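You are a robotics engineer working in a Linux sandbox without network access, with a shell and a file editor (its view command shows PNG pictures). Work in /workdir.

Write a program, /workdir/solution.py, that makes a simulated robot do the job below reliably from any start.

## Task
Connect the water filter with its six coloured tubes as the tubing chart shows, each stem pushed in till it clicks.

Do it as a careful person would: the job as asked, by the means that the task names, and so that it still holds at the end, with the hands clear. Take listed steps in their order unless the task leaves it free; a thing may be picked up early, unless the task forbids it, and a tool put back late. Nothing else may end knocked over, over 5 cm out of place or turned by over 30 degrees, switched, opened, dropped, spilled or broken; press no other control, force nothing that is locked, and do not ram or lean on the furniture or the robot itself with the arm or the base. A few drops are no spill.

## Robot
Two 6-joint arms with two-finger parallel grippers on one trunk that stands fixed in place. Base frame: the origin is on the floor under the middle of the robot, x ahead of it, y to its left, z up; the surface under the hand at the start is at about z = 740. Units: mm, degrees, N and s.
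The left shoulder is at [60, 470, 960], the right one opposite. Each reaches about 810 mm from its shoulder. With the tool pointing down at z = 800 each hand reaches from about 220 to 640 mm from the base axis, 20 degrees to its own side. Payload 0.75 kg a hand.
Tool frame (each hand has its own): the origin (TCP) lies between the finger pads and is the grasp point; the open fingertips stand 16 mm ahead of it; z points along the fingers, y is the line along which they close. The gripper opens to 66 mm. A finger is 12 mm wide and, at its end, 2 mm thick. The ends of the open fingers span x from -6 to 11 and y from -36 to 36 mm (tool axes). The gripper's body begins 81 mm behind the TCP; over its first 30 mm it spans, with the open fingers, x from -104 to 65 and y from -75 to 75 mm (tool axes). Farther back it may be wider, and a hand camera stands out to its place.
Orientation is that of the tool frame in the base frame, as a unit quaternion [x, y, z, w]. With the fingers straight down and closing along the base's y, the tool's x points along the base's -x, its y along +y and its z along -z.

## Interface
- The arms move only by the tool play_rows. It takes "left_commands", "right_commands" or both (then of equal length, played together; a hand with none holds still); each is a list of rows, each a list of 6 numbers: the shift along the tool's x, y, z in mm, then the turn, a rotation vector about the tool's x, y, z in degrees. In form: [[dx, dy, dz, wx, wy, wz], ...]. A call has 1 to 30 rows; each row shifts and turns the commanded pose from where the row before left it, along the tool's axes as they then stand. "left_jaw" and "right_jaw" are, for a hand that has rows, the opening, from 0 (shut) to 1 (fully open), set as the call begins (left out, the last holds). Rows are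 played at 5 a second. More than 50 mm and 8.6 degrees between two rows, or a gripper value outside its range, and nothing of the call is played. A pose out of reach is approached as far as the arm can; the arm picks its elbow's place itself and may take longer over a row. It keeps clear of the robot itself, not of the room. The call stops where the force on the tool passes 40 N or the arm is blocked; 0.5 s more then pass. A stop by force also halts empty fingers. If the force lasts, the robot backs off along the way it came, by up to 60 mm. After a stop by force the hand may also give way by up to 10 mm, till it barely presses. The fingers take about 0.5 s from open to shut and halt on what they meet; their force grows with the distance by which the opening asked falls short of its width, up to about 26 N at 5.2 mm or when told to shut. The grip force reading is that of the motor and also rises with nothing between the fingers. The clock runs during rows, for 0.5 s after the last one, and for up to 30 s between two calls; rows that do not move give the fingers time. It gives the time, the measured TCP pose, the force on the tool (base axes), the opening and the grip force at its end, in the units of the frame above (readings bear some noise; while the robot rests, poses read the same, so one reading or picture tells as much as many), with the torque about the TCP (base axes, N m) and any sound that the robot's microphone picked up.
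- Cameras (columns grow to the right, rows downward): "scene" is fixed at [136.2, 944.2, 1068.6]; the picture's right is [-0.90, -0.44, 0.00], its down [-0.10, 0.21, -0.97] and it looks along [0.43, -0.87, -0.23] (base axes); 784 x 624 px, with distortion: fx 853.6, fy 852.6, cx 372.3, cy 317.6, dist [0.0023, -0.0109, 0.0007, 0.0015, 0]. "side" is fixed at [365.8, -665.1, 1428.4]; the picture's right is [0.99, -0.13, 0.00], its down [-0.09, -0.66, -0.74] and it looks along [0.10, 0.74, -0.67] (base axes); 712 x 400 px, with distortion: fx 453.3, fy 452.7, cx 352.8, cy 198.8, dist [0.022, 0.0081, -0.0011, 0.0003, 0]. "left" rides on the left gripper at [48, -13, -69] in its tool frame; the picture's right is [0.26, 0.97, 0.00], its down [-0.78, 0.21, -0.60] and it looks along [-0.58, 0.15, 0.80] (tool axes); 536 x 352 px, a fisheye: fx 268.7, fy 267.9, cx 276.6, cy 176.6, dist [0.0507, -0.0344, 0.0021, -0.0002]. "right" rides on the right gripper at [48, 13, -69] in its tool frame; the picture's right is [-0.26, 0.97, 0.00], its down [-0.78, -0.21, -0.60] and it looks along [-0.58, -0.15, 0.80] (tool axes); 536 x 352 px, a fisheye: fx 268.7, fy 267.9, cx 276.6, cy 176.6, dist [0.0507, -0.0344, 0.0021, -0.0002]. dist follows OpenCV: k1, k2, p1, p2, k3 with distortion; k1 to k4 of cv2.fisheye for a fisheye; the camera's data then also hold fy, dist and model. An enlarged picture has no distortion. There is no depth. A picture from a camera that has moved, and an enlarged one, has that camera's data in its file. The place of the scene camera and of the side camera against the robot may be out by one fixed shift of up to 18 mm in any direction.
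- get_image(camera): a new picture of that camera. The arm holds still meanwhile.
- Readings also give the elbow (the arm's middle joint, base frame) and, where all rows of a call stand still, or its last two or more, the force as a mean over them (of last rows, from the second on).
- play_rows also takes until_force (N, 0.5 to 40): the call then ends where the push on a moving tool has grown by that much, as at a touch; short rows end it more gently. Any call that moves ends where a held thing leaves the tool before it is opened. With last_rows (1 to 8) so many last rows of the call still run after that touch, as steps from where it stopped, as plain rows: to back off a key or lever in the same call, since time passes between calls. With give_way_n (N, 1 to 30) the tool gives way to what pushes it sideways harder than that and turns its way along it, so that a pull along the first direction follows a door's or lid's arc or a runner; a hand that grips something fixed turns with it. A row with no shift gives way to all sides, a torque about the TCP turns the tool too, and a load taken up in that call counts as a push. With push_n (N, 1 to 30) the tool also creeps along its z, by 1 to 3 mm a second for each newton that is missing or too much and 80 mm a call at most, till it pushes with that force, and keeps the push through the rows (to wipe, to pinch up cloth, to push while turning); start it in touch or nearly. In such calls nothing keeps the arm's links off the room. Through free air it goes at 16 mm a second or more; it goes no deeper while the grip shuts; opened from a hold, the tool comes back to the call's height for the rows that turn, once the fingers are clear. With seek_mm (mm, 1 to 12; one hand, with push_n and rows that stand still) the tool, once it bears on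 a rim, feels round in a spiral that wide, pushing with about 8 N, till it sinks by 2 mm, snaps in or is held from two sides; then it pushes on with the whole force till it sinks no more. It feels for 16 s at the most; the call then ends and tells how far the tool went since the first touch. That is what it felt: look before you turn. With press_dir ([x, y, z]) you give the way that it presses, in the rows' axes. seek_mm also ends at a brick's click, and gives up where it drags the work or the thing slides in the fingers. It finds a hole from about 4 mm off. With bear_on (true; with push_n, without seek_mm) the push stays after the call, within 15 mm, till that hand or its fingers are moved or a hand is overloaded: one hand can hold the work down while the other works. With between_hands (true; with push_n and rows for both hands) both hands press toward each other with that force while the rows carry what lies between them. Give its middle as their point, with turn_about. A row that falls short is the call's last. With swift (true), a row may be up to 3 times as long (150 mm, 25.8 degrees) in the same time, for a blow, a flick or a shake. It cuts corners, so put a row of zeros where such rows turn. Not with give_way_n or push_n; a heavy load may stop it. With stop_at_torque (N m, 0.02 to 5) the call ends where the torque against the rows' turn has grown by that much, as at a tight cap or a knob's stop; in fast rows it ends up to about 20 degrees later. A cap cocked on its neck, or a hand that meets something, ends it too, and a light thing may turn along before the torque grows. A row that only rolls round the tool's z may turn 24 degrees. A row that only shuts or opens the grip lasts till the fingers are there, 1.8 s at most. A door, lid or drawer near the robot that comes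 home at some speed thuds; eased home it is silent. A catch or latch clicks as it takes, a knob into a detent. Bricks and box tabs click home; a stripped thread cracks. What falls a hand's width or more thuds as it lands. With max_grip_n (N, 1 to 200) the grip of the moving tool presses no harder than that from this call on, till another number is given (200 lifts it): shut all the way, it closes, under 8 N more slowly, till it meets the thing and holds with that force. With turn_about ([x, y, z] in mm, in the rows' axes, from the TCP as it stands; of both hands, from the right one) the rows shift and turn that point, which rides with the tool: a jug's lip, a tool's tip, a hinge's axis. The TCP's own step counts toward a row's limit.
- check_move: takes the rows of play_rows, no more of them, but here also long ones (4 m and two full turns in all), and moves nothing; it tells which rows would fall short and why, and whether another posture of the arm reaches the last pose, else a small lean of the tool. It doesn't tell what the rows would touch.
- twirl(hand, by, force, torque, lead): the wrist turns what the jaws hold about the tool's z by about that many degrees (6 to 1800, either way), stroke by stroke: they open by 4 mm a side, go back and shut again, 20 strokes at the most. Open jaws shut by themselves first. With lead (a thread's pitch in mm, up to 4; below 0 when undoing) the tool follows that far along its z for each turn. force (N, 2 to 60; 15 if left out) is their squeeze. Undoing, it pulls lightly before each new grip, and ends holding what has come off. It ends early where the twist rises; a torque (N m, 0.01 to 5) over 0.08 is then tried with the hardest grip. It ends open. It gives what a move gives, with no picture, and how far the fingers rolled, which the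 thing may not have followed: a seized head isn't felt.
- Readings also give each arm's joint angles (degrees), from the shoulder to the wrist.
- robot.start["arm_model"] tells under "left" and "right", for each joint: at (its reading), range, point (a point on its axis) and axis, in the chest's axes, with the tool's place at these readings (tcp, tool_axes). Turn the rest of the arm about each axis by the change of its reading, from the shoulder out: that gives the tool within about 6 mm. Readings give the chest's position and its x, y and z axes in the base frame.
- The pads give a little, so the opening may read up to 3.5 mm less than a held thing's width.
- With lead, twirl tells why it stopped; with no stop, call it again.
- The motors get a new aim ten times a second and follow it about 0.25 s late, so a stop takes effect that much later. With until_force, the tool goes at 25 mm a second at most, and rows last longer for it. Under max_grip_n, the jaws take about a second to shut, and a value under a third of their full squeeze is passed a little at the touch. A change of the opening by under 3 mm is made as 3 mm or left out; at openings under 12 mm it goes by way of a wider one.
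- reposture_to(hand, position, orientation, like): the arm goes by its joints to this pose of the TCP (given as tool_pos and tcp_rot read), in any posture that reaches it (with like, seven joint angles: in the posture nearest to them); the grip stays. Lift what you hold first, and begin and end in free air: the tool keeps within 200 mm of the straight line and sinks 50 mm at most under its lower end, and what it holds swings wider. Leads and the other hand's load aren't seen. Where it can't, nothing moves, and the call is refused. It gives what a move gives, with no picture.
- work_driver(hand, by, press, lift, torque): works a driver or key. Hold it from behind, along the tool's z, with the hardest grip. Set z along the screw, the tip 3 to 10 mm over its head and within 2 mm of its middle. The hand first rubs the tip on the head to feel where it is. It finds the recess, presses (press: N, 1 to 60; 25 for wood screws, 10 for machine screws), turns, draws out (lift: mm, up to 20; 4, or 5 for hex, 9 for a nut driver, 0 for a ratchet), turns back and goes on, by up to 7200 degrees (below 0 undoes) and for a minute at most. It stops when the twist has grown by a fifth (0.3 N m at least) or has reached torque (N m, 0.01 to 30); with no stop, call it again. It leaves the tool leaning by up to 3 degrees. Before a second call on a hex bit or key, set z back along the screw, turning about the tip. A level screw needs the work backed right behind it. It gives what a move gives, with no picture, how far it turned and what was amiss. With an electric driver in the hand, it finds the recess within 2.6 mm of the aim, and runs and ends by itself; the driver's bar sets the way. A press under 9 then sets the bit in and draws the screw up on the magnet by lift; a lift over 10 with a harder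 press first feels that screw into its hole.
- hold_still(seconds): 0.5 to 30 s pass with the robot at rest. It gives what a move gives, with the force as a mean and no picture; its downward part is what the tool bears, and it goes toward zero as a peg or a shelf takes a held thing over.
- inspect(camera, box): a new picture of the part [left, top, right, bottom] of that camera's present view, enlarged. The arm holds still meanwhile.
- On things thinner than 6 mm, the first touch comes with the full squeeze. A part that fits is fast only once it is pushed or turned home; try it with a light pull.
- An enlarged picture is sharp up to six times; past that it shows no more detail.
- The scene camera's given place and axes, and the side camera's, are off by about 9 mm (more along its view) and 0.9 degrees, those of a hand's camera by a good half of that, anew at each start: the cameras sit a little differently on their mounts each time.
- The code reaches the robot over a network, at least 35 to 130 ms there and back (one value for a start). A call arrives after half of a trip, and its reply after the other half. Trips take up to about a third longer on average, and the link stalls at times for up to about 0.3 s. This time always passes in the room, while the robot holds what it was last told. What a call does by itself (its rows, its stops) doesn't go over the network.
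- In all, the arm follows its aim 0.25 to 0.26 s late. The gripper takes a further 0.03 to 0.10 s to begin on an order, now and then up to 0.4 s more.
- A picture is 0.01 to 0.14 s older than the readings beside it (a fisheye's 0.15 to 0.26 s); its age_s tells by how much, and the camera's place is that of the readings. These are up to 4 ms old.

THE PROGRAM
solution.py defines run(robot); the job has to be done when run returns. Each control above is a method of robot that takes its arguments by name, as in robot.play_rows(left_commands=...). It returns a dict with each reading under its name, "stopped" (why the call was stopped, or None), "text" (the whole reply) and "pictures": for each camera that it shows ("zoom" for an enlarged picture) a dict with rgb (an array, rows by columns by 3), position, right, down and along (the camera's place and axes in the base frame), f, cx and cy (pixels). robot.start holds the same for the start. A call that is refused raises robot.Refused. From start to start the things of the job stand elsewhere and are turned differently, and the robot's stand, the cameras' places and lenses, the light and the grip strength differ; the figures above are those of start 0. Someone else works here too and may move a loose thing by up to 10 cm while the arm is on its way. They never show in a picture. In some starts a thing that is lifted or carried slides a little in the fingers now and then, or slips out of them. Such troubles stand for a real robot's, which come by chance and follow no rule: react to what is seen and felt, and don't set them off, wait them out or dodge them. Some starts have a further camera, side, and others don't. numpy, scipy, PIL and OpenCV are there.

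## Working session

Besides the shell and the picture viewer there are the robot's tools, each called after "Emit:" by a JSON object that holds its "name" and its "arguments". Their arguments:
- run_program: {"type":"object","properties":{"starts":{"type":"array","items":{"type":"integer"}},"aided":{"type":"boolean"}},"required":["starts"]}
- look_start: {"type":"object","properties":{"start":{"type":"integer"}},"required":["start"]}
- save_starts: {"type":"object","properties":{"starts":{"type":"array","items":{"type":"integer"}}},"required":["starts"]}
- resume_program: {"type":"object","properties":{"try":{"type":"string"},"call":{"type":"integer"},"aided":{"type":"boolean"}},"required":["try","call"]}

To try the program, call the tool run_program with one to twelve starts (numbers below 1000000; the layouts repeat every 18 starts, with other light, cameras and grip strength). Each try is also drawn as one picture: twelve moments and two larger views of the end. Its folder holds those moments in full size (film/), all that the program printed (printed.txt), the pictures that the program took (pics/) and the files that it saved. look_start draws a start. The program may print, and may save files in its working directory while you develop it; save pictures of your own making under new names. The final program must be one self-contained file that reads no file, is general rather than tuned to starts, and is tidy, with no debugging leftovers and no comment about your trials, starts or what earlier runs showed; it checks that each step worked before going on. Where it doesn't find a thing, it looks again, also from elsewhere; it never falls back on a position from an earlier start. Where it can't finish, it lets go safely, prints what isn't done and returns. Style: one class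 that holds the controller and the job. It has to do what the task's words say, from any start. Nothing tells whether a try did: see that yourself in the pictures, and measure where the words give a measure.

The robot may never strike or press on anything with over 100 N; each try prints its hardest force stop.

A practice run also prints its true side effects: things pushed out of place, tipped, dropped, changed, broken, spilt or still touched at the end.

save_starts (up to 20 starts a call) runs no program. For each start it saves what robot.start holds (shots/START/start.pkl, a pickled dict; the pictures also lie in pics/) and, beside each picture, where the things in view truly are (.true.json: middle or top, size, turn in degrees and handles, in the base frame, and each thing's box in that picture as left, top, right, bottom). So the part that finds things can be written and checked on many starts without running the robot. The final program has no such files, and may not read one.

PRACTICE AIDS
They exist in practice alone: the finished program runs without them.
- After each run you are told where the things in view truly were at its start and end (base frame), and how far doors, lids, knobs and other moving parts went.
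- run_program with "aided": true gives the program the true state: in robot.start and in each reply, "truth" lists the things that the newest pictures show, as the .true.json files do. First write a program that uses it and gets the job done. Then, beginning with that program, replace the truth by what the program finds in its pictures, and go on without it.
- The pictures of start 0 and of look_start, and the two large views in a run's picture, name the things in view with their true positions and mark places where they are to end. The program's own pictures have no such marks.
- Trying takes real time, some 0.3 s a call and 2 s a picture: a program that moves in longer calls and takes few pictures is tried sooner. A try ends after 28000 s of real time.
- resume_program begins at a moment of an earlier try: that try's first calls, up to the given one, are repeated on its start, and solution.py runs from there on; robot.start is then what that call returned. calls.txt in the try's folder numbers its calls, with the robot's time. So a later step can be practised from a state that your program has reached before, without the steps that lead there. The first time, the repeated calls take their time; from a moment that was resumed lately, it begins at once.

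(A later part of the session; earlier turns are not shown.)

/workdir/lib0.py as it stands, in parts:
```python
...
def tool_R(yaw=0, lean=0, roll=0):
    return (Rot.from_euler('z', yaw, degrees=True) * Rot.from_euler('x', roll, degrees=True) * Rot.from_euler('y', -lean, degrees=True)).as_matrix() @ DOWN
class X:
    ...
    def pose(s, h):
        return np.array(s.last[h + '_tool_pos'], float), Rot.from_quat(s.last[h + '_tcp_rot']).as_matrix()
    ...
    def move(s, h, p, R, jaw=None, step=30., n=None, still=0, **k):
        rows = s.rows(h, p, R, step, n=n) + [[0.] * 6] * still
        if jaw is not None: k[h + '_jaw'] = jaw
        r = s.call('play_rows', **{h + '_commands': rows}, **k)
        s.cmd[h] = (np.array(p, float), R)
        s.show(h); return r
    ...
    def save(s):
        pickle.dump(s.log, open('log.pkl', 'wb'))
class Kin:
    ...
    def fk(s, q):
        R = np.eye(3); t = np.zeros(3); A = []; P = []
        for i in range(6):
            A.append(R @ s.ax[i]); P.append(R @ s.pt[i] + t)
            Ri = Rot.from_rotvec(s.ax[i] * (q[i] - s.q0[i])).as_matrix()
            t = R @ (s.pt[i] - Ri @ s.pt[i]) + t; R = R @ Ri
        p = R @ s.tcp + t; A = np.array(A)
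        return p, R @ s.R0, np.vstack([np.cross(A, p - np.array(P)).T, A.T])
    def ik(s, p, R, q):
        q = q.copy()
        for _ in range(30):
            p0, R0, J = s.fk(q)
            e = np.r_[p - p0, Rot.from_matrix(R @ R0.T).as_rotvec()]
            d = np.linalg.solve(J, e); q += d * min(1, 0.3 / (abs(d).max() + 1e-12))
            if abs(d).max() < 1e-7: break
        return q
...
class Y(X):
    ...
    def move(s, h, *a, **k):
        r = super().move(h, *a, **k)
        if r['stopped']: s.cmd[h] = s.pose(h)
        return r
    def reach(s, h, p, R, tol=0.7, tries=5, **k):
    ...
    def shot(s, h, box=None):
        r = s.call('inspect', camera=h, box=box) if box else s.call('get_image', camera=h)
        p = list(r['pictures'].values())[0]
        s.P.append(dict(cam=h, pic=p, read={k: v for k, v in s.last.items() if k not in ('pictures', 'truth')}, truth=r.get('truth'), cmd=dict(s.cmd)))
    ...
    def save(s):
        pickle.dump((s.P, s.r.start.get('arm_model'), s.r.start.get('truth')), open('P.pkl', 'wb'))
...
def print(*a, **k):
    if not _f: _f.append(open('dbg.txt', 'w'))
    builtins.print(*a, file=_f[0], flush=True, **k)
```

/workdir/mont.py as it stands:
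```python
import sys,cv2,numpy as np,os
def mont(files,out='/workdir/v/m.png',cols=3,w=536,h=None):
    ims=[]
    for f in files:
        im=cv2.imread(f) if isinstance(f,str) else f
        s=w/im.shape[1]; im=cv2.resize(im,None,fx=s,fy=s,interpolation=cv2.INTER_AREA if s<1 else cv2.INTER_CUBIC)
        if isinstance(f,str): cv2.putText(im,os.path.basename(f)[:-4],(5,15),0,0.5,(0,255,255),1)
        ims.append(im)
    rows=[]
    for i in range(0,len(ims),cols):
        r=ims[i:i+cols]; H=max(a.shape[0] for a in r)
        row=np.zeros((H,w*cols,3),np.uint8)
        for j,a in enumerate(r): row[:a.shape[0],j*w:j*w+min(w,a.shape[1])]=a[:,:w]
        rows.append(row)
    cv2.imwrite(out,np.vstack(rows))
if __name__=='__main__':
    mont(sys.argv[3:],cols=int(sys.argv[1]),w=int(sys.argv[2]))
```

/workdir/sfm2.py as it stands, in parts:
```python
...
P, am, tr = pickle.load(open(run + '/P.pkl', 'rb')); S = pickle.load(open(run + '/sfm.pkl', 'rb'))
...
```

Emit:
{"name": "resume_program", "arguments": {"try": "007_start0", "call": 21, "aided": true}}

```text
start 0: the program ran to its end; ended at 30 s after 2 calls; force stops 1, the hardest at 40 N; side effects: ro black b is still touched; picture: runs/009_start0/film.png
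truly, at the start (base frame, mm): red tube middle [316.0, 342.0, 746.0]; red stem plug middle [403.0, 299.0, 748.0], turned -134.0 degrees; red stem plug middle [390.0, 277.0, 748.0], turned -114.0 degrees; white tube middle [353.0, 393.0, 744.0]; white stem plug middle [422.0, 472.0, 747.0], turned -61.0 degrees; white stem plug middle [457.0, 405.0, 747.0], turned -64.0 degrees; green tube middle [376.0, 125.0, 744.0]; green stem plug middle [475.0, 94.0, 747.0], turned -127.0 degrees; green stem plug middle [434.0, 39.0, 747.0], turned -127.0 degrees; blue tube middle [318.0, 249.0, 744.0]; blue stem plug middle [436.0, 248.0, 747.0], turned -107.0 degrees; blue stem plug middle [416.0, 183.0, 747.0], turned -107.0 degrees; black tube middle [372.0, -50.0, 744.0]; black stem plug middle [467.0, -9.0, 747.0], turned -86.0 degrees; black stem plug middle [472.0, -77.0, 747.0], turned -86.0 degrees; yellow tube middle [370.0, -295.0, 752.0]
truly, at the end (base frame, mm): red tube middle [316.0, 342.0, 746.0]; red stem plug middle [403.0, 299.0, 748.0], turned -134.0 degrees; red stem plug middle [390.0, 277.0, 748.0], turned -114.0 degrees; white tube middle [353.0, 393.0, 744.0]; white stem plug middle [422.0, 472.0, 747.0], turned -61.0 degrees; white stem plug middle [457.0, 405.0, 747.0], turned -64.0 degrees; green tube middle [376.0, 125.0, 744.0]; green stem plug middle [475.0, 94.0, 747.0], turned -127.0 degrees; green stem plug middle [434.0, 39.0, 747.0], turned -127.0 degrees; blue tube middle [318.0, 249.0, 744.0]; blue stem plug middle [436.0, 248.0, 747.0], turned -107.0 degrees; blue stem plug middle [416.0, 183.0, 747.0], turned -107.0 degrees; black tube middle [397.0, -53.0, 758.0]; black stem plug middle [485.0, 6.0, 748.0], turned -77.0 degrees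; black stem plug middle [501.0, -80.0, 783.0], turned -88.0 degrees; yellow tube middle [370.0, -295.0, 752.0]
```

```bash
cd /workdir; grep -v "^left\|^chest" runs/009*/dbg.txt | sed 's/^\[([^)]*), //' | cut -c1-430
```

```text
0 start [491.1 -82.7 798.4] e [-0.  -0.8  0.4  0.6  0.1 -0.2] F [-10.3, -13.4, 2.6] tau [-1.7  0.9  4.3  0.1  2.9  0. ] w 13.7 25.3  
([500.0, -82.0, 786.0], -90.0, 90)]
t: 30.2
right_tool_pos: [493.4, -80.2, 795.4]
right_tcp_rot: [0.012, 0.988, 0.006, 0.153]
right_force: [-0.1, 1.0, -0.2]
right_mean force: [-17.85, -6.14, 1.71]
right_torque: [-0.02, 0.0, -0.03]
right_gripper_width: 13.7
right_gripper_force: 25.9
right_joint angles: [46.1, 49.1, 0.0, 65.6, -15.2, 53.6, 55.3]
right_elbow: [243.9, -278.1, 1111.0]
right joints allow a turn about the tool's z of: [120.0, -230.0]
the right tool went since the first touch: [1.1, -0.8, -1.6]
stops so far: 1, the hardest at 40 N
stopped in row 10 (right hand): the force on the tool passed its limit at 40 N (the readings are from after the stop); the commanded pose is now the measured one
1 seek [493.4 -80.2 795.4] e [-0.9  1.4 -4.1  4.9  4.2 -6.1] F [-0.1, 1.0, -0.2] tau [ 0.4  0.  -0.1  0.1 -0.1  0. ] w 13.7 25.9 stopped in row 10 (right hand): the force on the tool passed its limit at 40 N (the readings are from after the stop); the commanded pose is now the measured one 
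([501.0, -80.0, 783.0], -88.0, 88)]
```

```bash
cd /workdir
cat lib0.py > solution.py; cat >> solution.py <<'EOF'
def run(robot):
    x = Y(robot); x.rep = lambda *a: None
    h = 'right'
    x.reach(h, [370, -190, 830], tool_R(0, 0), tries=1)
    for jaw in (1, 0.5):
        x.move(h, *x.cmd[h], jaw=jaw, n=4); x.shot(h, [170, 70, 410, 250])
    x.shot(h, [210, 120, 300, 210]);  x.shot(h, [310, 100, 400, 190])
    x.reach(h, [440, -222, 800], tool_R(3, -15), tries=1, jaw=1); x.shot(h); x.shot(h, [210, 60, 350, 200])
    x.reach(h, [470, -70, 790], tool_R(93, 20), tries=1, jaw=1); x.shot(h); x.shot(h, [210, 30, 350, 170])
    h = 'left'
    x.reach(h, [410, 465, 800], tool_R(29, 10), tries=1); x.shot(h); x.shot(h, [210, 30, 350, 170])
    x.reach(h, [400, 290, 810], tool_R(-29, 10), tries=1); x.shot(h); x.shot(h, [190, 10, 370, 190])
    x.reach(h, [350, 290, 1000], tool_R(0, 0), tries=1)
    x.shot('scene', [270, 505, 390, 605])
    x.save()
EOF
```

```text
(no output)
```

Emit:
{"name": "run_program", "arguments": {"starts": [0], "aided": true}}

```text
start 0: the program ran to its end; ended at 21 s after 21 calls; force stops 0; side effects: none; picture: runs/010_start0/film.png
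truly, at the start (base frame, mm): red tube middle [316.0, 342.0, 746.0]; red stem plug middle [403.0, 299.0, 748.0], turned -134.0 degrees; red stem plug middle [390.0, 277.0, 748.0], turned -114.0 degrees; white tube middle [353.0, 393.0, 744.0]; white stem plug middle [422.0, 472.0, 747.0], turned -61.0 degrees; white stem plug middle [457.0, 405.0, 747.0], turned -64.0 degrees; green tube middle [376.0, 125.0, 744.0]; green stem plug middle [475.0, 94.0, 747.0], turned -127.0 degrees; green stem plug middle [434.0, 39.0, 747.0], turned -127.0 degrees; blue tube middle [318.0, 249.0, 744.0]; blue stem plug middle [436.0, 248.0, 747.0], turned -107.0 degrees; blue stem plug middle [416.0, 183.0, 747.0], turned -107.0 degrees; black tube middle [372.0, -50.0, 744.0]; black stem plug middle [467.0, -9.0, 747.0], turned -86.0 degrees; black stem plug middle [472.0, -77.0, 747.0], turned -86.0 degrees; yellow tube middle [370.0, -295.0, 752.0]
truly, at the end (base frame, mm): red tube middle [316.0, 342.0, 746.0]; red stem plug middle [403.0, 299.0, 748.0], turned -134.0 degrees; red stem plug middle [390.0, 277.0, 748.0], turned -114.0 degrees; white tube middle [353.0, 393.0, 744.0]; white stem plug middle [422.0, 472.0, 747.0], turned -61.0 degrees; white stem plug middle [457.0, 405.0, 747.0], turned -64.0 degrees; green tube middle [376.0, 125.0, 744.0]; green stem plug middle [475.0, 94.0, 747.0], turned -127.0 degrees; green stem plug middle [434.0, 39.0, 747.0], turned -127.0 degrees; blue tube middle [318.0, 249.0, 744.0]; blue stem plug middle [436.0, 248.0, 747.0], turned -107.0 degrees; blue stem plug middle [416.0, 183.0, 747.0], turned -107.0 degrees; black tube middle [372.0, -50.0, 744.0]; black stem plug middle [467.0, -9.0, 747.0], turned -86.0 degrees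; black stem plug middle [472.0, -77.0, 747.0], turned -86.0 degrees; yellow tube middle [370.0, -295.0, 752.0]
```

```bash
cd /workdir; python3 mont.py 3 536 runs/010*/pics/*zoom.png; grep -ho '"f": [0-9.]*' runs/010*/pics/*zoom.json | tr '\n' ' '
```

```text
"f": 534.2 "f": 534.2 "f": 1551.9 "f": 1417.5 "f": 950.9 "f": 906.0 "f": 906.0 "f": 678.1 "f": 5374.3 
```

View /workdir/v/m.png

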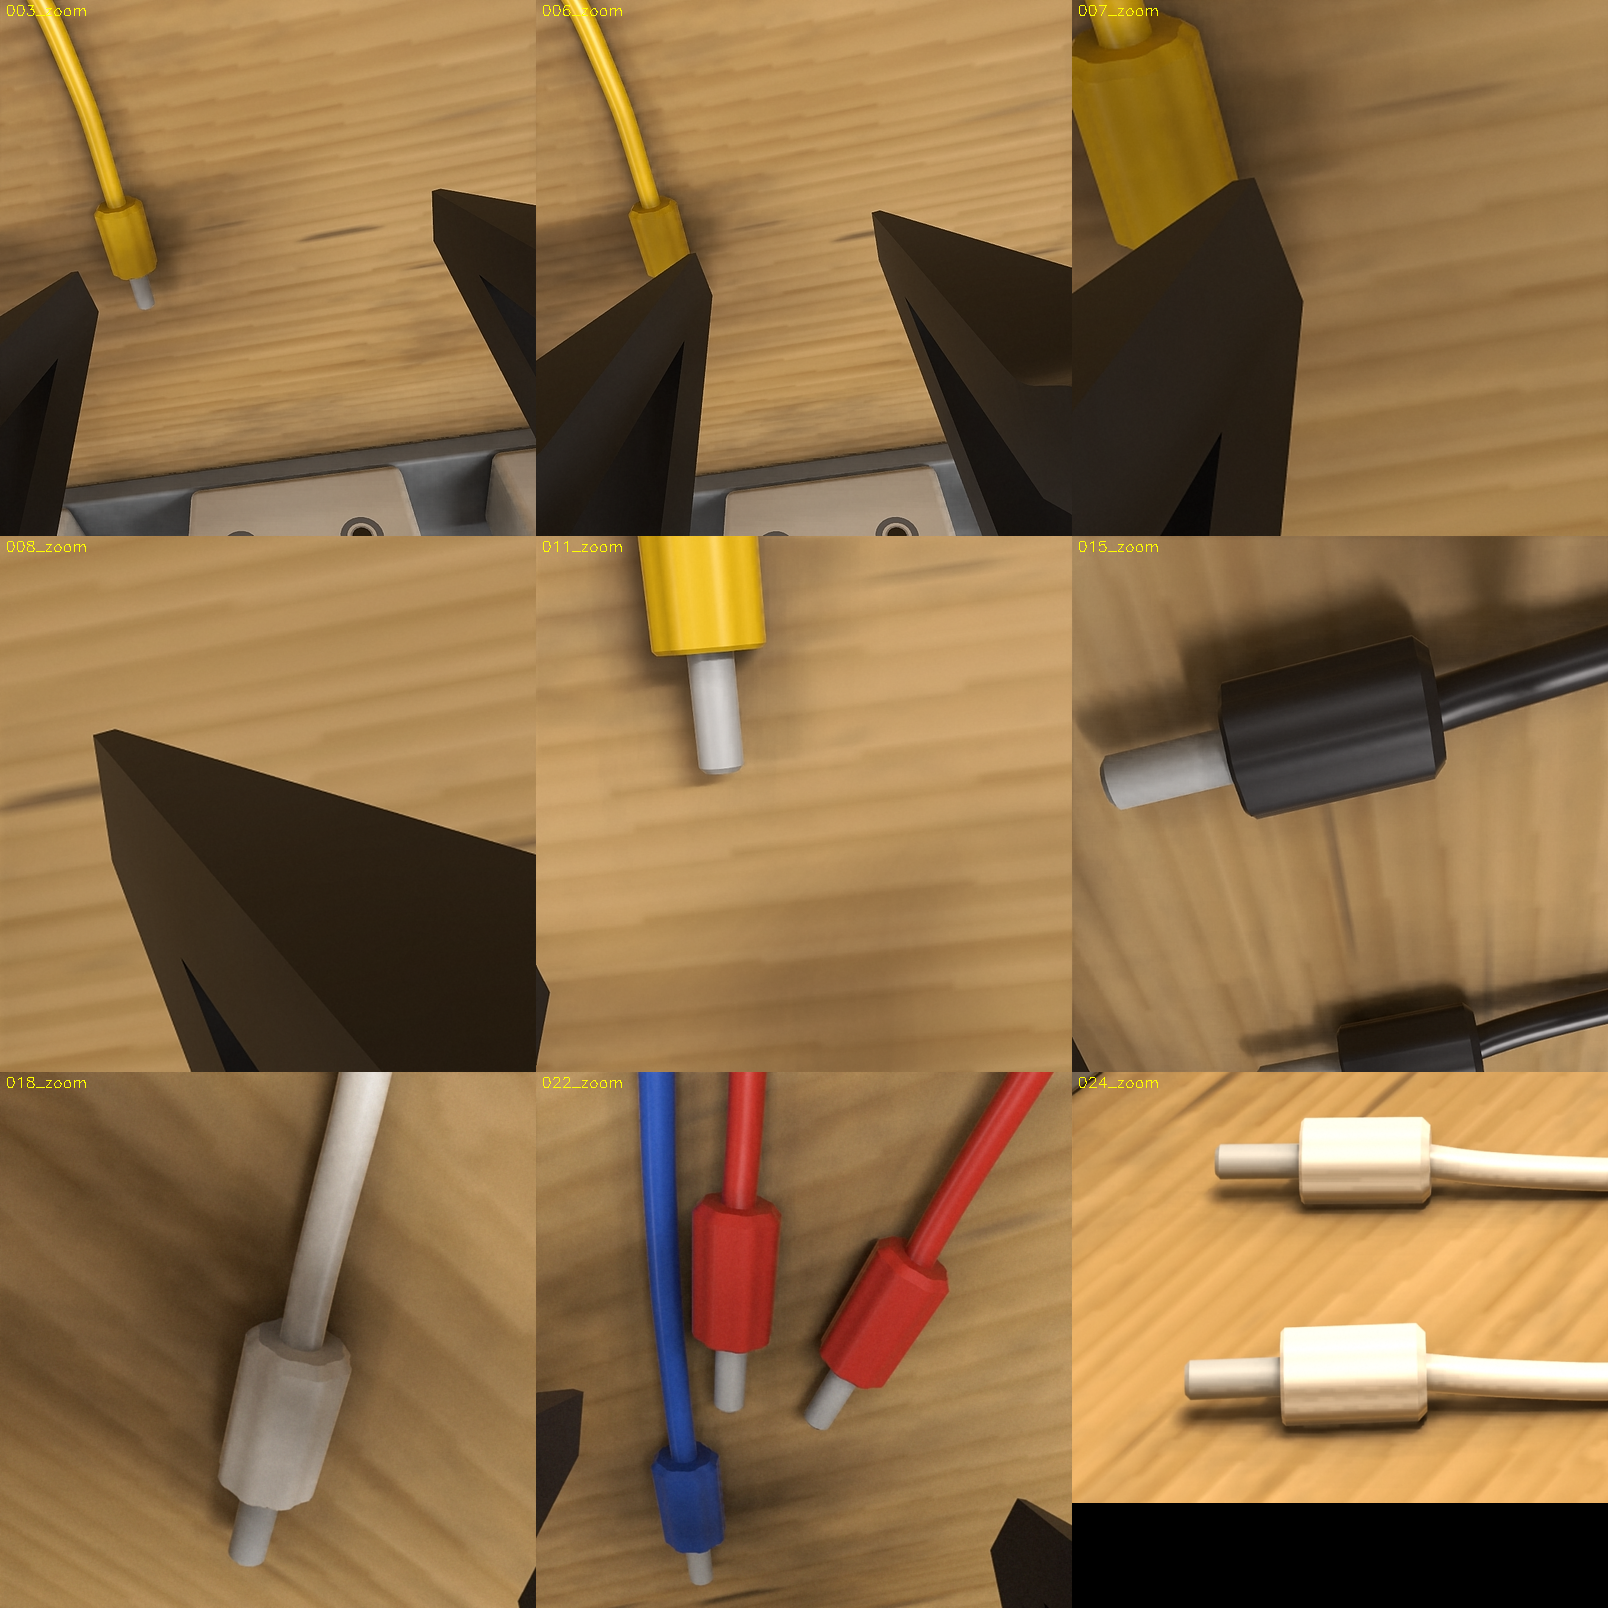

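```bash
cd /workdir; cat > an5.py <<'EOF'
from sfm2 import *
from lib0 import Kin
sc=1.0105
o=np.array([xf,430-28*800/1900,740]); C=(C-o)*sc+[521,420,740]
def sk(v): return np.array([[0,-v[2],v[1]],[v[2],0,-v[0]],[-v[1],v[0],0]])
for h in ('right','left'):
  K=Kin(am[h],np.array([0,0,960.]))
  for model in ('tool','tool+base','tool+joints','tool+joints+base','all+sag'):
    A=[];b=[]
    for i in range(0,90,2):
        e=P[i]
        if e['cam']!=h: continue
        rd=e['read']; p=np.array(rd[h+'_tool_pos']); Rt=Rot.from_quat(rd[h+'_tcp_rot']).as_matrix(); q=np.array(rd[h+'_joint angles'])[K.IDX]
        c0=np.array(e['pic']['position']); w=Rot.from_matrix(W[pid[i]]).as_rotvec()
        pf,Rf,J=K.fk(np.radians(q)); J=J.copy(); J[:3]+=-sk(c0-p)@J[3:]
        cols=[np.block([[Rt,np.zeros((3,3))],[np.zeros((3,3)),Rt]])]
        if 'joints' in model or 'all' in model: cols.append(J[:,:5])
        if 'base' in model or 'all' in model: cols.append(np.block([[np.eye(3),-sk(c0-[400,0,800])],[np.zeros((3,3)),np.eye(3)]]))
        if 'sag' in model: cols.append(J[:,1:5]*J[2,1:5]/300)
        A.append(np.hstack(cols)); b.append(np.r_[C[pid[i]]-c0,w])
    wt=np.tile([1,1,1,300,300,300],len(A)); A=np.vstack(A); b=np.concatenate(b)
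    x=np.linalg.lstsq(A*wt[:,None],b*wt,rcond=1e-6)[0]; r=(A@x-b).reshape(-1,6)
    print(h,model,r[:,:3].std(0),np.degrees(r[:,3:].std(0)),'|',x[:3],np.degrees(x[3:6]),np.degrees(x[6:11]) if 'j' in model or 'all' in model else '')
EOF
python3 an5.py | tail -10
```

```text
Traceback (most recent call last):
  File "/workdir/an5.py", line 1, in <module>
    from sfm2 import *
  File "/workdir/sfm2.py", line 3, in <module>
    run = sys.argv[1]
          ~~~~~~~~^^^
IndexError: list index out of range
```

```bash
cd /workdir; python3 an5.py runs/005_start0 | tail -10
```

```text
right tool [0.43 0.48 0.81] [0.21 0.23 0.24] | [ 5.04 -6.19 -1.48] [ 0.39  0.98 -3.54] 
right tool+base [0.42 0.44 0.47] [0.14 0.18 0.18] | [ 7.88 -5.6   1.75] [ 0.77  0.46 -3.75] 
right tool+joints [0.49 0.44 0.45] [0.07 0.04 0.03] | [ 6.75 -6.18 -0.55] [ 0.52  0.66 -4.38] [-0.28 -0.07 -0.23  0.78  0.2 ]
right tool+joints+base [0.12 0.21 0.16] [0.04 0.02 0.03] | [ 6.6  -5.36 -1.26] [ 0.66  0.46 -4.39] [-0.21 -0.02 -0.49  0.59  0.28]
right all+sag [0.13 0.21 0.15] [0.04 0.02 0.03] | [ 6.51 -5.43 -1.25] [ 0.67  0.45 -4.38] [-0.21 -0.04 -0.32  0.63  0.28]
left tool [0.7  0.3  0.47] [0.13 0.18 0.11] | [ 1.72 -1.   -6.99] [-0.25  0.63  3.33] 
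left tool+base [0.25 0.35 0.32] [0.11 0.14 0.08] | [ 2.02  1.42 -6.79] [-0.03  0.75  3.21] 
left tool+joints [0.72 0.22 0.27] [0.07 0.05 0.04] | [ 1.56 -0.52 -7.89] [-0.1   0.72  2.86] [ 0.17  0.23 -0.16 -0.42  0.06]
left tool+joints+base [0.11 0.2  0.25] [0.05 0.04 0.03] | [ 2.37  1.48 -5.74] [-0.03  0.8   2.97] [ 0.2   0.38 -0.13 -0.4  -0.02]
left all+sag [0.11 0.19 0.23] [0.04 0.04 0.03] | [ 2.33  1.52 -5.77] [-0.02  0.79  3.  ] [ 0.18  0.48 -0.06 -0.34 -0.03]
```

```bash
cd /workdir; cat lib0.py > solution.py; cat >> solution.py <<'EOF'
def run(robot):
    x = Y(robot); h = 'right'; K = x.K[h]
    x.cmd[h] = K.fk(K.q0)[:2]
    x.move(h, [430, -120, 850], tool_R(0, 20)); q = K.ik(*x.cmd[h], K.q0); D = []
    rng = np.random.default_rng(1)
    def step(tag, n=1):
        x.move(h, *K.fk(q)[:2], n=n, still=1); D.append((tag, q.copy(), x.pose(h), x.q(h), x.last[h + '_force']))
    for j in range(6):
        w = 1.5 if j == 1 else 0.5
        for sgn in (1, -1):
            q[j] += sgn * np.radians(2 * w); step(j)
            for i in range(9):
                q[j] += sgn * np.radians(0.1); step(j)
    q0 = q.copy()
    for n in (1, 4):
        for i in range(12):
            q = q0 + np.radians(rng.uniform(-1, 1, 6) * [1, 3.5, 1.5, 1.5, 1.5, 1.5]); step(10 + n, n)
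    pickle.dump((D, robot.start['arm_model']), open('D.pkl', 'wb'))
EOF
cat > an6.py <<'EOF'
from lib0 import *
from builtins import print
import sys,glob
for f in sorted(glob.glob(sys.argv[1]+'*/D.pkl')):
    D,am=pickle.load(open(f,'rb')); K=Kin(am['right'],np.array([0,0,960.]))
    def est(m,qr):
        p,R,J=K.fk(qr); A=np.vstack([J[:3]/0.04,J[3:]/0.0006,np.eye(6)/0.0005]); b=np.r_[(m[0]-p-off)/0.04,Rot.from_matrix(m[1]@R.T).as_rotvec()/0.0006,np.zeros(6)]
        return qr+np.linalg.lstsq(A,b,rcond=None)[0]
    off=np.mean([d[2][0]-K.fk(d[3])[0] for d in D],0); print(f,off)
    Q=np.degrees([est(d[2],d[3]) for d in D]); C=np.degrees([d[1] for d in D]); T=np.array([d[0] for d in D])
    for j in range(6): print(j,' '.join(f'{v:.2f}' for v in (Q-C)[T==j,j]))
    d=np.diff(Q,axis=0,prepend=Q[:1])
    for t in (11,14):
        print(t,' | '.join(' '.join(f'{(Q-C)[m,j].mean():.2f}~{(Q-C)[m,j].std():.2f}' for m in ((T==t)&(d[:,j]>.2),(T==t)&(d[:,j]<-.2))) for j in range(6)))
EOF
```

```text
(no output)
```

Emit:
{"name": "run_program", "arguments": {"starts": [1,2]}}

```text
start 1: the program ran to its end; ended at 158 s after 145 calls; force stops 0; side effects: none; picture: runs/011_start1/film.png
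truly, at the start (base frame, mm): red tube middle [429.0, 263.0, 744.0]; red stem plug middle [529.0, 289.0, 747.0], turned -94.0 degrees; red stem plug middle [524.0, 221.0, 747.0], turned -94.0 degrees; white tube middle [420.0, 362.0, 744.0]; white stem plug middle [513.0, 408.0, 747.0], turned -84.0 degrees; white stem plug middle [521.0, 340.0, 747.0], turned -83.0 degrees; green tube middle [396.0, 56.0, 744.0]; green stem plug middle [499.0, 45.0, 747.0], turned -116.0 degrees; green stem plug middle [469.0, -19.0, 747.0], turned -117.0 degrees; blue tube middle [386.0, 85.0, 748.0]; blue stem plug middle [447.0, 184.0, 747.0], turned -50.0 degrees; blue stem plug middle [487.0, 145.0, 748.0], turned -43.0 degrees; black tube middle [328.0, -101.0, 744.0]; black stem plug middle [432.0, -109.0, 747.0], turned -113.0 degrees; black stem plug middle [405.0, -171.0, 747.0], turned -113.0 degrees; yellow tube middle [416.0, -357.0, 752.0]
truly, at the end (base frame, mm): red tube middle [429.0, 263.0, 744.0]; red stem plug middle [529.0, 289.0, 747.0], turned -94.0 degrees; red stem plug middle [524.0, 221.0, 747.0], turned -94.0 degrees; white tube middle [420.0, 362.0, 744.0]; white stem plug middle [513.0, 408.0, 747.0], turned -84.0 degrees; white stem plug middle [521.0, 340.0, 747.0], turned -83.0 degrees; green tube middle [396.0, 56.0, 744.0]; green stem plug middle [499.0, 45.0, 747.0], turned -116.0 degrees; green stem plug middle [469.0, -19.0, 747.0], turned -117.0 degrees; blue tube middle [386.0, 85.0, 748.0]; blue stem plug middle [447.0, 184.0, 747.0], turned -50.0 degrees; blue stem plug middle [487.0, 145.0, 748.0], turned -43.0 degrees; black tube middle [328.0, -101.0, 744.0]; black stem plug middle [432.0, -109.0, 747.0], turned -113.0 degrees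; black stem plug middle [405.0, -171.0, 747.0], turned -113.0 degrees; yellow tube middle [416.0, -357.0, 752.0]

start 2: the program ran to its end; ended at 158 s after 145 calls; force stops 0; side effects: none; picture: runs/011_start2/film.png
truly, at the start (base frame, mm): red tube middle [347.0, 108.0, 744.0]; red stem plug middle [406.0, 190.0, 747.0], turned -54.0 degrees; red stem plug middle [433.0, 156.0, 747.0], turned -43.0 degrees; white tube middle [267.0, 308.0, 744.0]; white stem plug middle [371.0, 302.0, 747.0], turned -113.0 degrees; white stem plug middle [345.0, 239.0, 747.0], turned -113.0 degrees; green tube middle [323.0, -217.0, 746.0]; green stem plug middle [411.0, -164.0, 748.0], turned -78.0 degrees; green stem plug middle [427.0, -229.0, 748.0], turned -78.0 degrees; blue tube middle [328.0, -51.0, 746.0]; blue stem plug middle [410.0, 15.0, 752.0], turned 143.0 degrees; blue stem plug middle [429.0, -2.0, 750.0], turned 105.0 degrees; black tube middle [387.0, -162.0, 744.0]; black stem plug middle [484.0, -125.0, 747.0], turned -88.0 degrees; black stem plug middle [486.0, -193.0, 747.0], turned -88.0 degrees; yellow tube middle [372.0, -437.0, 752.0]
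truly, at the end (base frame, mm): red tube middle [347.0, 108.0, 744.0]; red stem plug middle [406.0, 190.0, 747.0], turned -54.0 degrees; red stem plug middle [433.0, 156.0, 747.0], turned -43.0 degrees; white tube middle [267.0, 308.0, 744.0]; white stem plug middle [371.0, 302.0, 747.0], turned -113.0 degrees; white stem plug middle [345.0, 239.0, 747.0], turned -113.0 degrees; green tube middle [323.0, -217.0, 746.0]; green stem plug middle [411.0, -164.0, 748.0], turned -78.0 degrees; green stem plug middle [427.0, -229.0, 748.0], turned -78.0 degrees; blue tube middle [328.0, -51.0, 746.0]; blue stem plug middle [410.0, 15.0, 752.0], turned 143.0 degrees; blue stem plug middle [429.0, -2.0, 750.0], turned 105.0 degrees; black tube middle [387.0, -162.0, 744.0]; black stem plug middle [484.0, -125.0, 747.0], turned -88.0 degrees; black stem plug middle [486.0, -193.0, 747.0], turned -88.0 degrees; yellow tube middle [372.0, -437.0, 752.0]
```

```bash
cd /workdir; ls runs; python3 an6.py runs/011;  python3 an6.py runs/012
```

```text
002_start0
003_start0
004_start0
005_start0
006_start0
007_start0
008_start0
009_start0
010_start0
011_start1
011_start2
runs/011_start1/D.pkl [ 0.03 -0.14 -0.1 ]
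0 -0.42 -0.27 -0.17 -0.19 -0.14 -0.22 -0.24 -0.16 -0.02 -0.04 0.17 0.09 0.17 0.01 0.10 0.12 0.21 0.15 0.09 0.15
1 -1.05 -0.69 -0.66 -0.60 -0.69 -0.51 -0.51 -0.59 -0.52 -0.47 2.03 1.86 1.87 1.79 1.85 1.53 1.58 1.63 1.66 1.65
2 -0.49 -0.40 -0.46 -0.56 -0.64 -0.67 -0.56 -0.42 -0.40 -0.41 0.53 0.61 0.33 0.19 0.17 -0.09 -0.02 0.11 0.17 0.18
3 0.05 -0.02 -0.12 0.27 0.20 0.10 -0.03 0.34 0.24 0.14 0.44 0.56 0.46 0.46 0.56 0.35 0.44 0.56 0.66 0.74
4 -0.10 -0.13 -0.22 -0.36 -0.48 -0.54 0.17 0.06 -0.01 -0.13 -0.04 -0.05 0.09 0.16 0.35 0.17 0.26 0.37 0.46 0.05
5 -0.33 -0.26 -0.36 -0.42 -0.52 -0.34 -0.34 -0.44 -0.54 -0.64 0.29 0.36 0.46 0.45 0.56 0.46 0.39 0.37 0.47 0.39
11 -0.11~0.11 0.19~0.16 | -0.76~0.17 1.45~0.11 | 0.02~0.00 0.63~0.00 | -0.00~0.15 0.24~0.08 | -0.30~0.32 -0.01~0.10 | 0.23~0.03 0.21~0.07
14 -0.16~0.07 0.21~0.10 | -0.72~0.10 1.59~0.18 | -0.50~0.24 0.53~0.28 | 0.13~0.24 0.19~0.16 | -0.13~0.13 0.15~0.19 | -0.15~0.35 0.31~0.32
runs/011_start2/D.pkl [-0.04  0.06  0.05]
0 -0.20 -0.12 -0.20 -0.19 -0.15 -0.14 -0.10 -0.11 -0.09 -0.13 0.18 0.19 0.17 0.25 0.30 0.34 0.25 0.29 0.24 0.13
1 -0.84 -0.49 -0.46 -0.52 -0.50 -0.55 -0.62 -0.41 -0.37 -0.42 1.97 1.75 1.83 1.83 1.62 1.68 1.63 1.66 1.75 1.69
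2 -0.62 -0.31 -0.40 -0.43 -0.23 -0.31 -0.38 -0.47 -0.55 -0.61 0.27 0.04 0.10 0.19 0.23 0.09 0.12 0.21 0.29 0.32
3 -0.70 -0.63 -0.37 -0.43 -0.52 -0.43 -0.53 -0.43 -0.53 -0.56 0.12 -0.14 -0.03 0.07 0.20 -0.24 -0.12 -0.02 0.08 -0.31
4 -0.34 0.04 -0.04 -0.08 -0.17 -0.24 -0.37 -0.15 -0.26 -0.35 0.62 0.75 0.14 0.25 0.35 0.25 0.35 0.48 0.56 0.46
5 -0.13 -0.23 0.17 0.07 -0.03 -0.02 0.49 0.46 0.36 0.26 1.14 1.24 0.04 0.16 0.26 0.36 0.46 0.43 0.47 0.57
11 -0.05~0.02 0.12~0.06 | -0.57~0.20 1.54~0.14 | -0.30~0.30 0.13~0.24 | -0.49~0.19 -0.18~0.22 | -0.09~0.02 0.25~0.30 | 0.04~0.24 0.39~0.25
14 -0.16~0.05 0.17~0.09 | -0.58~0.06 1.68~0.04 | -0.44~0.07 0.24~0.06 | -0.44~0.09 -0.24~0.14 | 0.05~0.15 0.39~0.09 | -0.03~0.16 0.37~0.12
```

```bash
cd /workdir && ls && cat lib0.py && cat cam.py
```

```text
an1.py
an2.py
an3.py
an4.py
an5.py
an6.py
cam.py
lib0.py
mont.py
pics
runs
sfm.py
sfm2.py
shots
solution.py
start0
v
import time, pickle
import numpy as np
from scipy.spatial.transform import Rotation as Rot
np.set_printoptions(precision=2, suppress=True, linewidth=200)
DOWN = np.diag([-1.0, 1.0, -1.0])
def tool_R(yaw=0, lean=0, roll=0):
    return (Rot.from_euler('z', yaw, degrees=True) * Rot.from_euler('x', roll, degrees=True) * Rot.from_euler('y', -lean, degrees=True)).as_matrix() @ DOWN
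class X:
    def __init__(s, robot):
        s.r = robot; s.last = robot.start; s.log = []; s.t0 = time.time()
        s.cmd = {h: s.pose(h) for h in ('left', 'right')}
    def pose(s, h):
        return np.array(s.last[h + '_tool_pos'], float), Rot.from_quat(s.last[h + '_tcp_rot']).as_matrix()
    def call(s, name, **k):
        t = time.time()
        r = getattr(s.r, name)(**k)
        if 'left_tool_pos' in r: s.last = r
        s.log.append((name, k, {a: b for a, b in r.items() if a != 'pictures'}, list(r.get('pictures', {}))))
        s.dt = time.time() - t
        return r
    def rows(s, h, p, R, step=30., turn=6., n=None):
        p0, R0 = s.cmd[h]; p = np.array(p, float)
        w = Rot.from_matrix(R0.T @ R).as_rotvec(degrees=True)
        n = n or int(max(1, np.ceil(np.linalg.norm(p - p0) / step), np.ceil(np.linalg.norm(w) / turn)))
        out = []; Rk = R0
        for i in range(n):
            out.append([*map(float, Rk.T @ (p - p0) / n), *map(float, w / n)])
            Rk = Rk @ Rot.from_rotvec(w / n, degrees=True).as_matrix()
        return out
    def move(s, h, p, R, jaw=None, step=30., n=None, still=0, **k):
        rows = s.rows(h, p, R, step, n=n) + [[0.] * 6] * still
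        if jaw is not None: k[h + '_jaw'] = jaw
        r = s.call('play_rows', **{h + '_commands': rows}, **k)
        s.cmd[h] = (np.array(p, float), R)
        s.show(h); return r
    def show(s, h):
        r = s.last; p, R = s.pose(h); pc, Rc = s.cmd[h]
        print(f"#{len(s.log)} t={r['t']} dt={s.dt:.1f} {h} cmd{pc} err{p - pc} rot{Rot.from_matrix(R @ Rc.T).as_rotvec(degrees=True)} F{r[h + '_force']} w{r[h + '_gripper_width']} g{r[h + '_gripper_force']} stop={r['stopped']} {r.get('sound','')}")
    def save(s):
        pickle.dump(s.log, open('log.pkl', 'wb'))
class Kin:
    IDX = [0, 1, 3, 4, 5, 6]
    def __init__(s, m, chest):
        s.q0 = np.radians(np.array(m['at'])[s.IDX]); s.pt = np.array(m['point'])[s.IDX] + chest
        a = np.array(m['axis'])[s.IDX]; s.ax = a / np.linalg.norm(a, axis=1)[:, None]
        s.tcp = np.array(m['tcp']) + chest; s.R0 = Rot.from_matrix(np.array(m['tool_axes']).T).as_matrix()
    def fk(s, q):
        R = np.eye(3); t = np.zeros(3); A = []; P = []
        for i in range(6):
            A.append(R @ s.ax[i]); P.append(R @ s.pt[i] + t)
            Ri = Rot.from_rotvec(s.ax[i] * (q[i] - s.q0[i])).as_matrix()
            t = R @ (s.pt[i] - Ri @ s.pt[i]) + t; R = R @ Ri
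        p = R @ s.tcp + t; A = np.array(A)
        return p, R @ s.R0, np.vstack([np.cross(A, p - np.array(P)).T, A.T])
    def ik(s, p, R, q):
        q = q.copy()
        for _ in range(30):
            p0, R0, J = s.fk(q)
            e = np.r_[p - p0, Rot.from_matrix(R @ R0.T).as_rotvec()]
            d = np.linalg.solve(J, e); q += d * min(1, 0.3 / (abs(d).max() + 1e-12))
            if abs(d).max() < 1e-7: break
        return q
def goto(x, h, p, R, **k):
    rows = x.rows(h, p, R, 40., 7.)
    assert len(rows) <= 28
    return x.move(h, p, R, step=40., still=2, **k)
LO = np.radians([-0.2, -0.9, -0.25, -0.3, -0.3, -0.3]); HI = np.radians([0.2, 1.8, 0.25, 0.3, 0.3, 0.3])
class Y(X):
    def __init__(s, robot):
        super().__init__(robot)
        s.K = {h: Kin(robot.start['arm_model'][h], np.array([0, 0, 960.])) for h in ('left', 'right')}
        s.P = []
    def show(s, h): pass
    def q(s, h): return np.radians(np.array(s.last[h + '_joint angles'])[Kin.IDX])
    def rep(s, h, tag, p=None):
        K = s.K[h]; r = s.last; qr = s.q(h); qc = K.ik(*s.cmd[h], qr)
        J = K.fk(qr)[2]; tau = J[:3].T @ np.array(r[h + '_force']) / 1000 + J[3:].T @ np.array(r[h + '_torque'])
        print(len(s.log), tag, s.pose(h)[0] - (0 if p is None else p), 'e', np.degrees(qr - qc).round(1), 'F', r[h + '_force'], 'tau', tau.round(1), 'w', r[h + '_gripper_width'], r[h + '_gripper_force'], r['stopped'] or '', [v for k, v in r.items() if 'sound' in k or 'hear' in k] or '')
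    def move(s, h, *a, **k):
        r = super().move(h, *a, **k)
        if r['stopped']: s.cmd[h] = s.pose(h)
        return r
    def reach(s, h, p, R, tol=0.7, tries=5, **k):
        K = s.K[h]; p = np.array(p, float)
        for i in range(tries):
            q = s.q(h); pm, Rm = s.pose(h); pf, Rf, J = K.fk(q)
            if i and np.linalg.norm(p - pm) < tol: break
            qt = K.ik(p + pf - pm, R, q); d = qt - q; qc = K.ik(*s.cmd[h], q)
            if i == 0:
                qn = qt - np.where(d > 0, LO, HI) * np.clip(abs(d) / np.radians(.5), 0, 1) * 0.8
            else:
                e = q - qc
                need = np.where(d > 0, np.maximum(e - LO * .8, 0), np.minimum(e - HI * .8, 0))
                qn = qc + d + need * (abs(d) > np.radians([.05, .15, .1, .3, .3, .4]))
            s.move(h, *K.fk(qn)[:2], still=1, **k); s.rep(h, ' reach', p)
    def shot(s, h, box=None):
        r = s.call('inspect', camera=h, box=box) if box else s.call('get_image', camera=h)
        p = list(r['pictures'].values())[0]
        s.P.append(dict(cam=h, pic=p, read={k: v for k, v in s.last.items() if k not in ('pictures', 'truth')}, truth=r.get('truth'), cmd=dict(s.cmd)))
    def plugs(s, c):
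        print([(t['centre'], t['yaw'], t['tilt']) for t in s.last['truth'] if t['name'] == c + ' stem plug'])
    def save(s):
        pickle.dump((s.P, s.r.start.get('arm_model'), s.r.start.get('truth')), open('P.pkl', 'wb'))
import builtins
_f = []
def print(*a, **k):
    if not _f: _f.append(open('dbg.txt', 'w'))
    builtins.print(*a, file=_f[0], flush=True, **k)
import numpy as np, cv2
from scipy.spatial.transform import Rotation as Rot
np.set_printoptions(precision=2, suppress=True, linewidth=200)
def axes(p):
    return Rot.from_matrix(np.array([p['right'], p['down'], p['along']]).T).as_matrix()
def rays_cam(p, uv):
    uv = np.asarray(uv, float).reshape(-1, 2)
    m = np.c_[(uv[:, 0] - p['cx']) / p['f'], (uv[:, 1] - p['cy']) / p.get('fy', p['f'])]
    if p.get('model') == 'fisheye':
        td = np.hypot(*m.T); th = td.copy(); k = p['dist']
        for _ in range(8):
            t2 = th * th
            th = th - (th * (1 + t2 * (k[0] + t2 * (k[1] + t2 * (k[2] + t2 * k[3])))) - td) / (1 + t2 * (3 * k[0] + t2 * (5 * k[1] + t2 * (7 * k[2] + 9 * t2 * k[3]))))
        return np.c_[m * (np.sin(th) / np.maximum(td, 1e-9))[:, None], np.cos(th)]
    if p.get('model') == 'radial':
        m = cv2.undistortPoints(m.reshape(-1, 1, 2), np.eye(3), np.array(p['dist'], float)).reshape(-1, 2)
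    d = np.c_[m, np.ones(len(m))]
    return d / np.linalg.norm(d, axis=1)[:, None]
def proj_cam(p, d):
    d = np.asarray(d, float)
    if p.get('model') == 'fisheye':
        r = np.hypot(d[..., 0], d[..., 1]); th = np.arctan2(r, d[..., 2]); k = p['dist']; t2 = th * th
        s = th * (1 + t2 * (k[0] + t2 * (k[1] + t2 * (k[2] + t2 * k[3])))) / np.maximum(r, 1e-9)
        x, y = d[..., 0] * s, d[..., 1] * s
    else:
        z = np.maximum(d[..., 2], 1e-6); x, y = d[..., 0] / z, d[..., 1] / z
        if p.get('model') == 'radial':
            k1, k2, p1, p2, k3 = p['dist']; r2 = x * x + y * y; g = 1 + r2 * (k1 + r2 * (k2 + r2 * k3))
            x, y = x * g + 2 * p1 * x * y + p2 * (r2 + 2 * x * x), y * g + p1 * (r2 + 2 * y * y) + 2 * p2 * x * y
    return np.stack([x * p['f'] + p['cx'], y * p.get('fy', p['f']) + p['cy']], -1)
```

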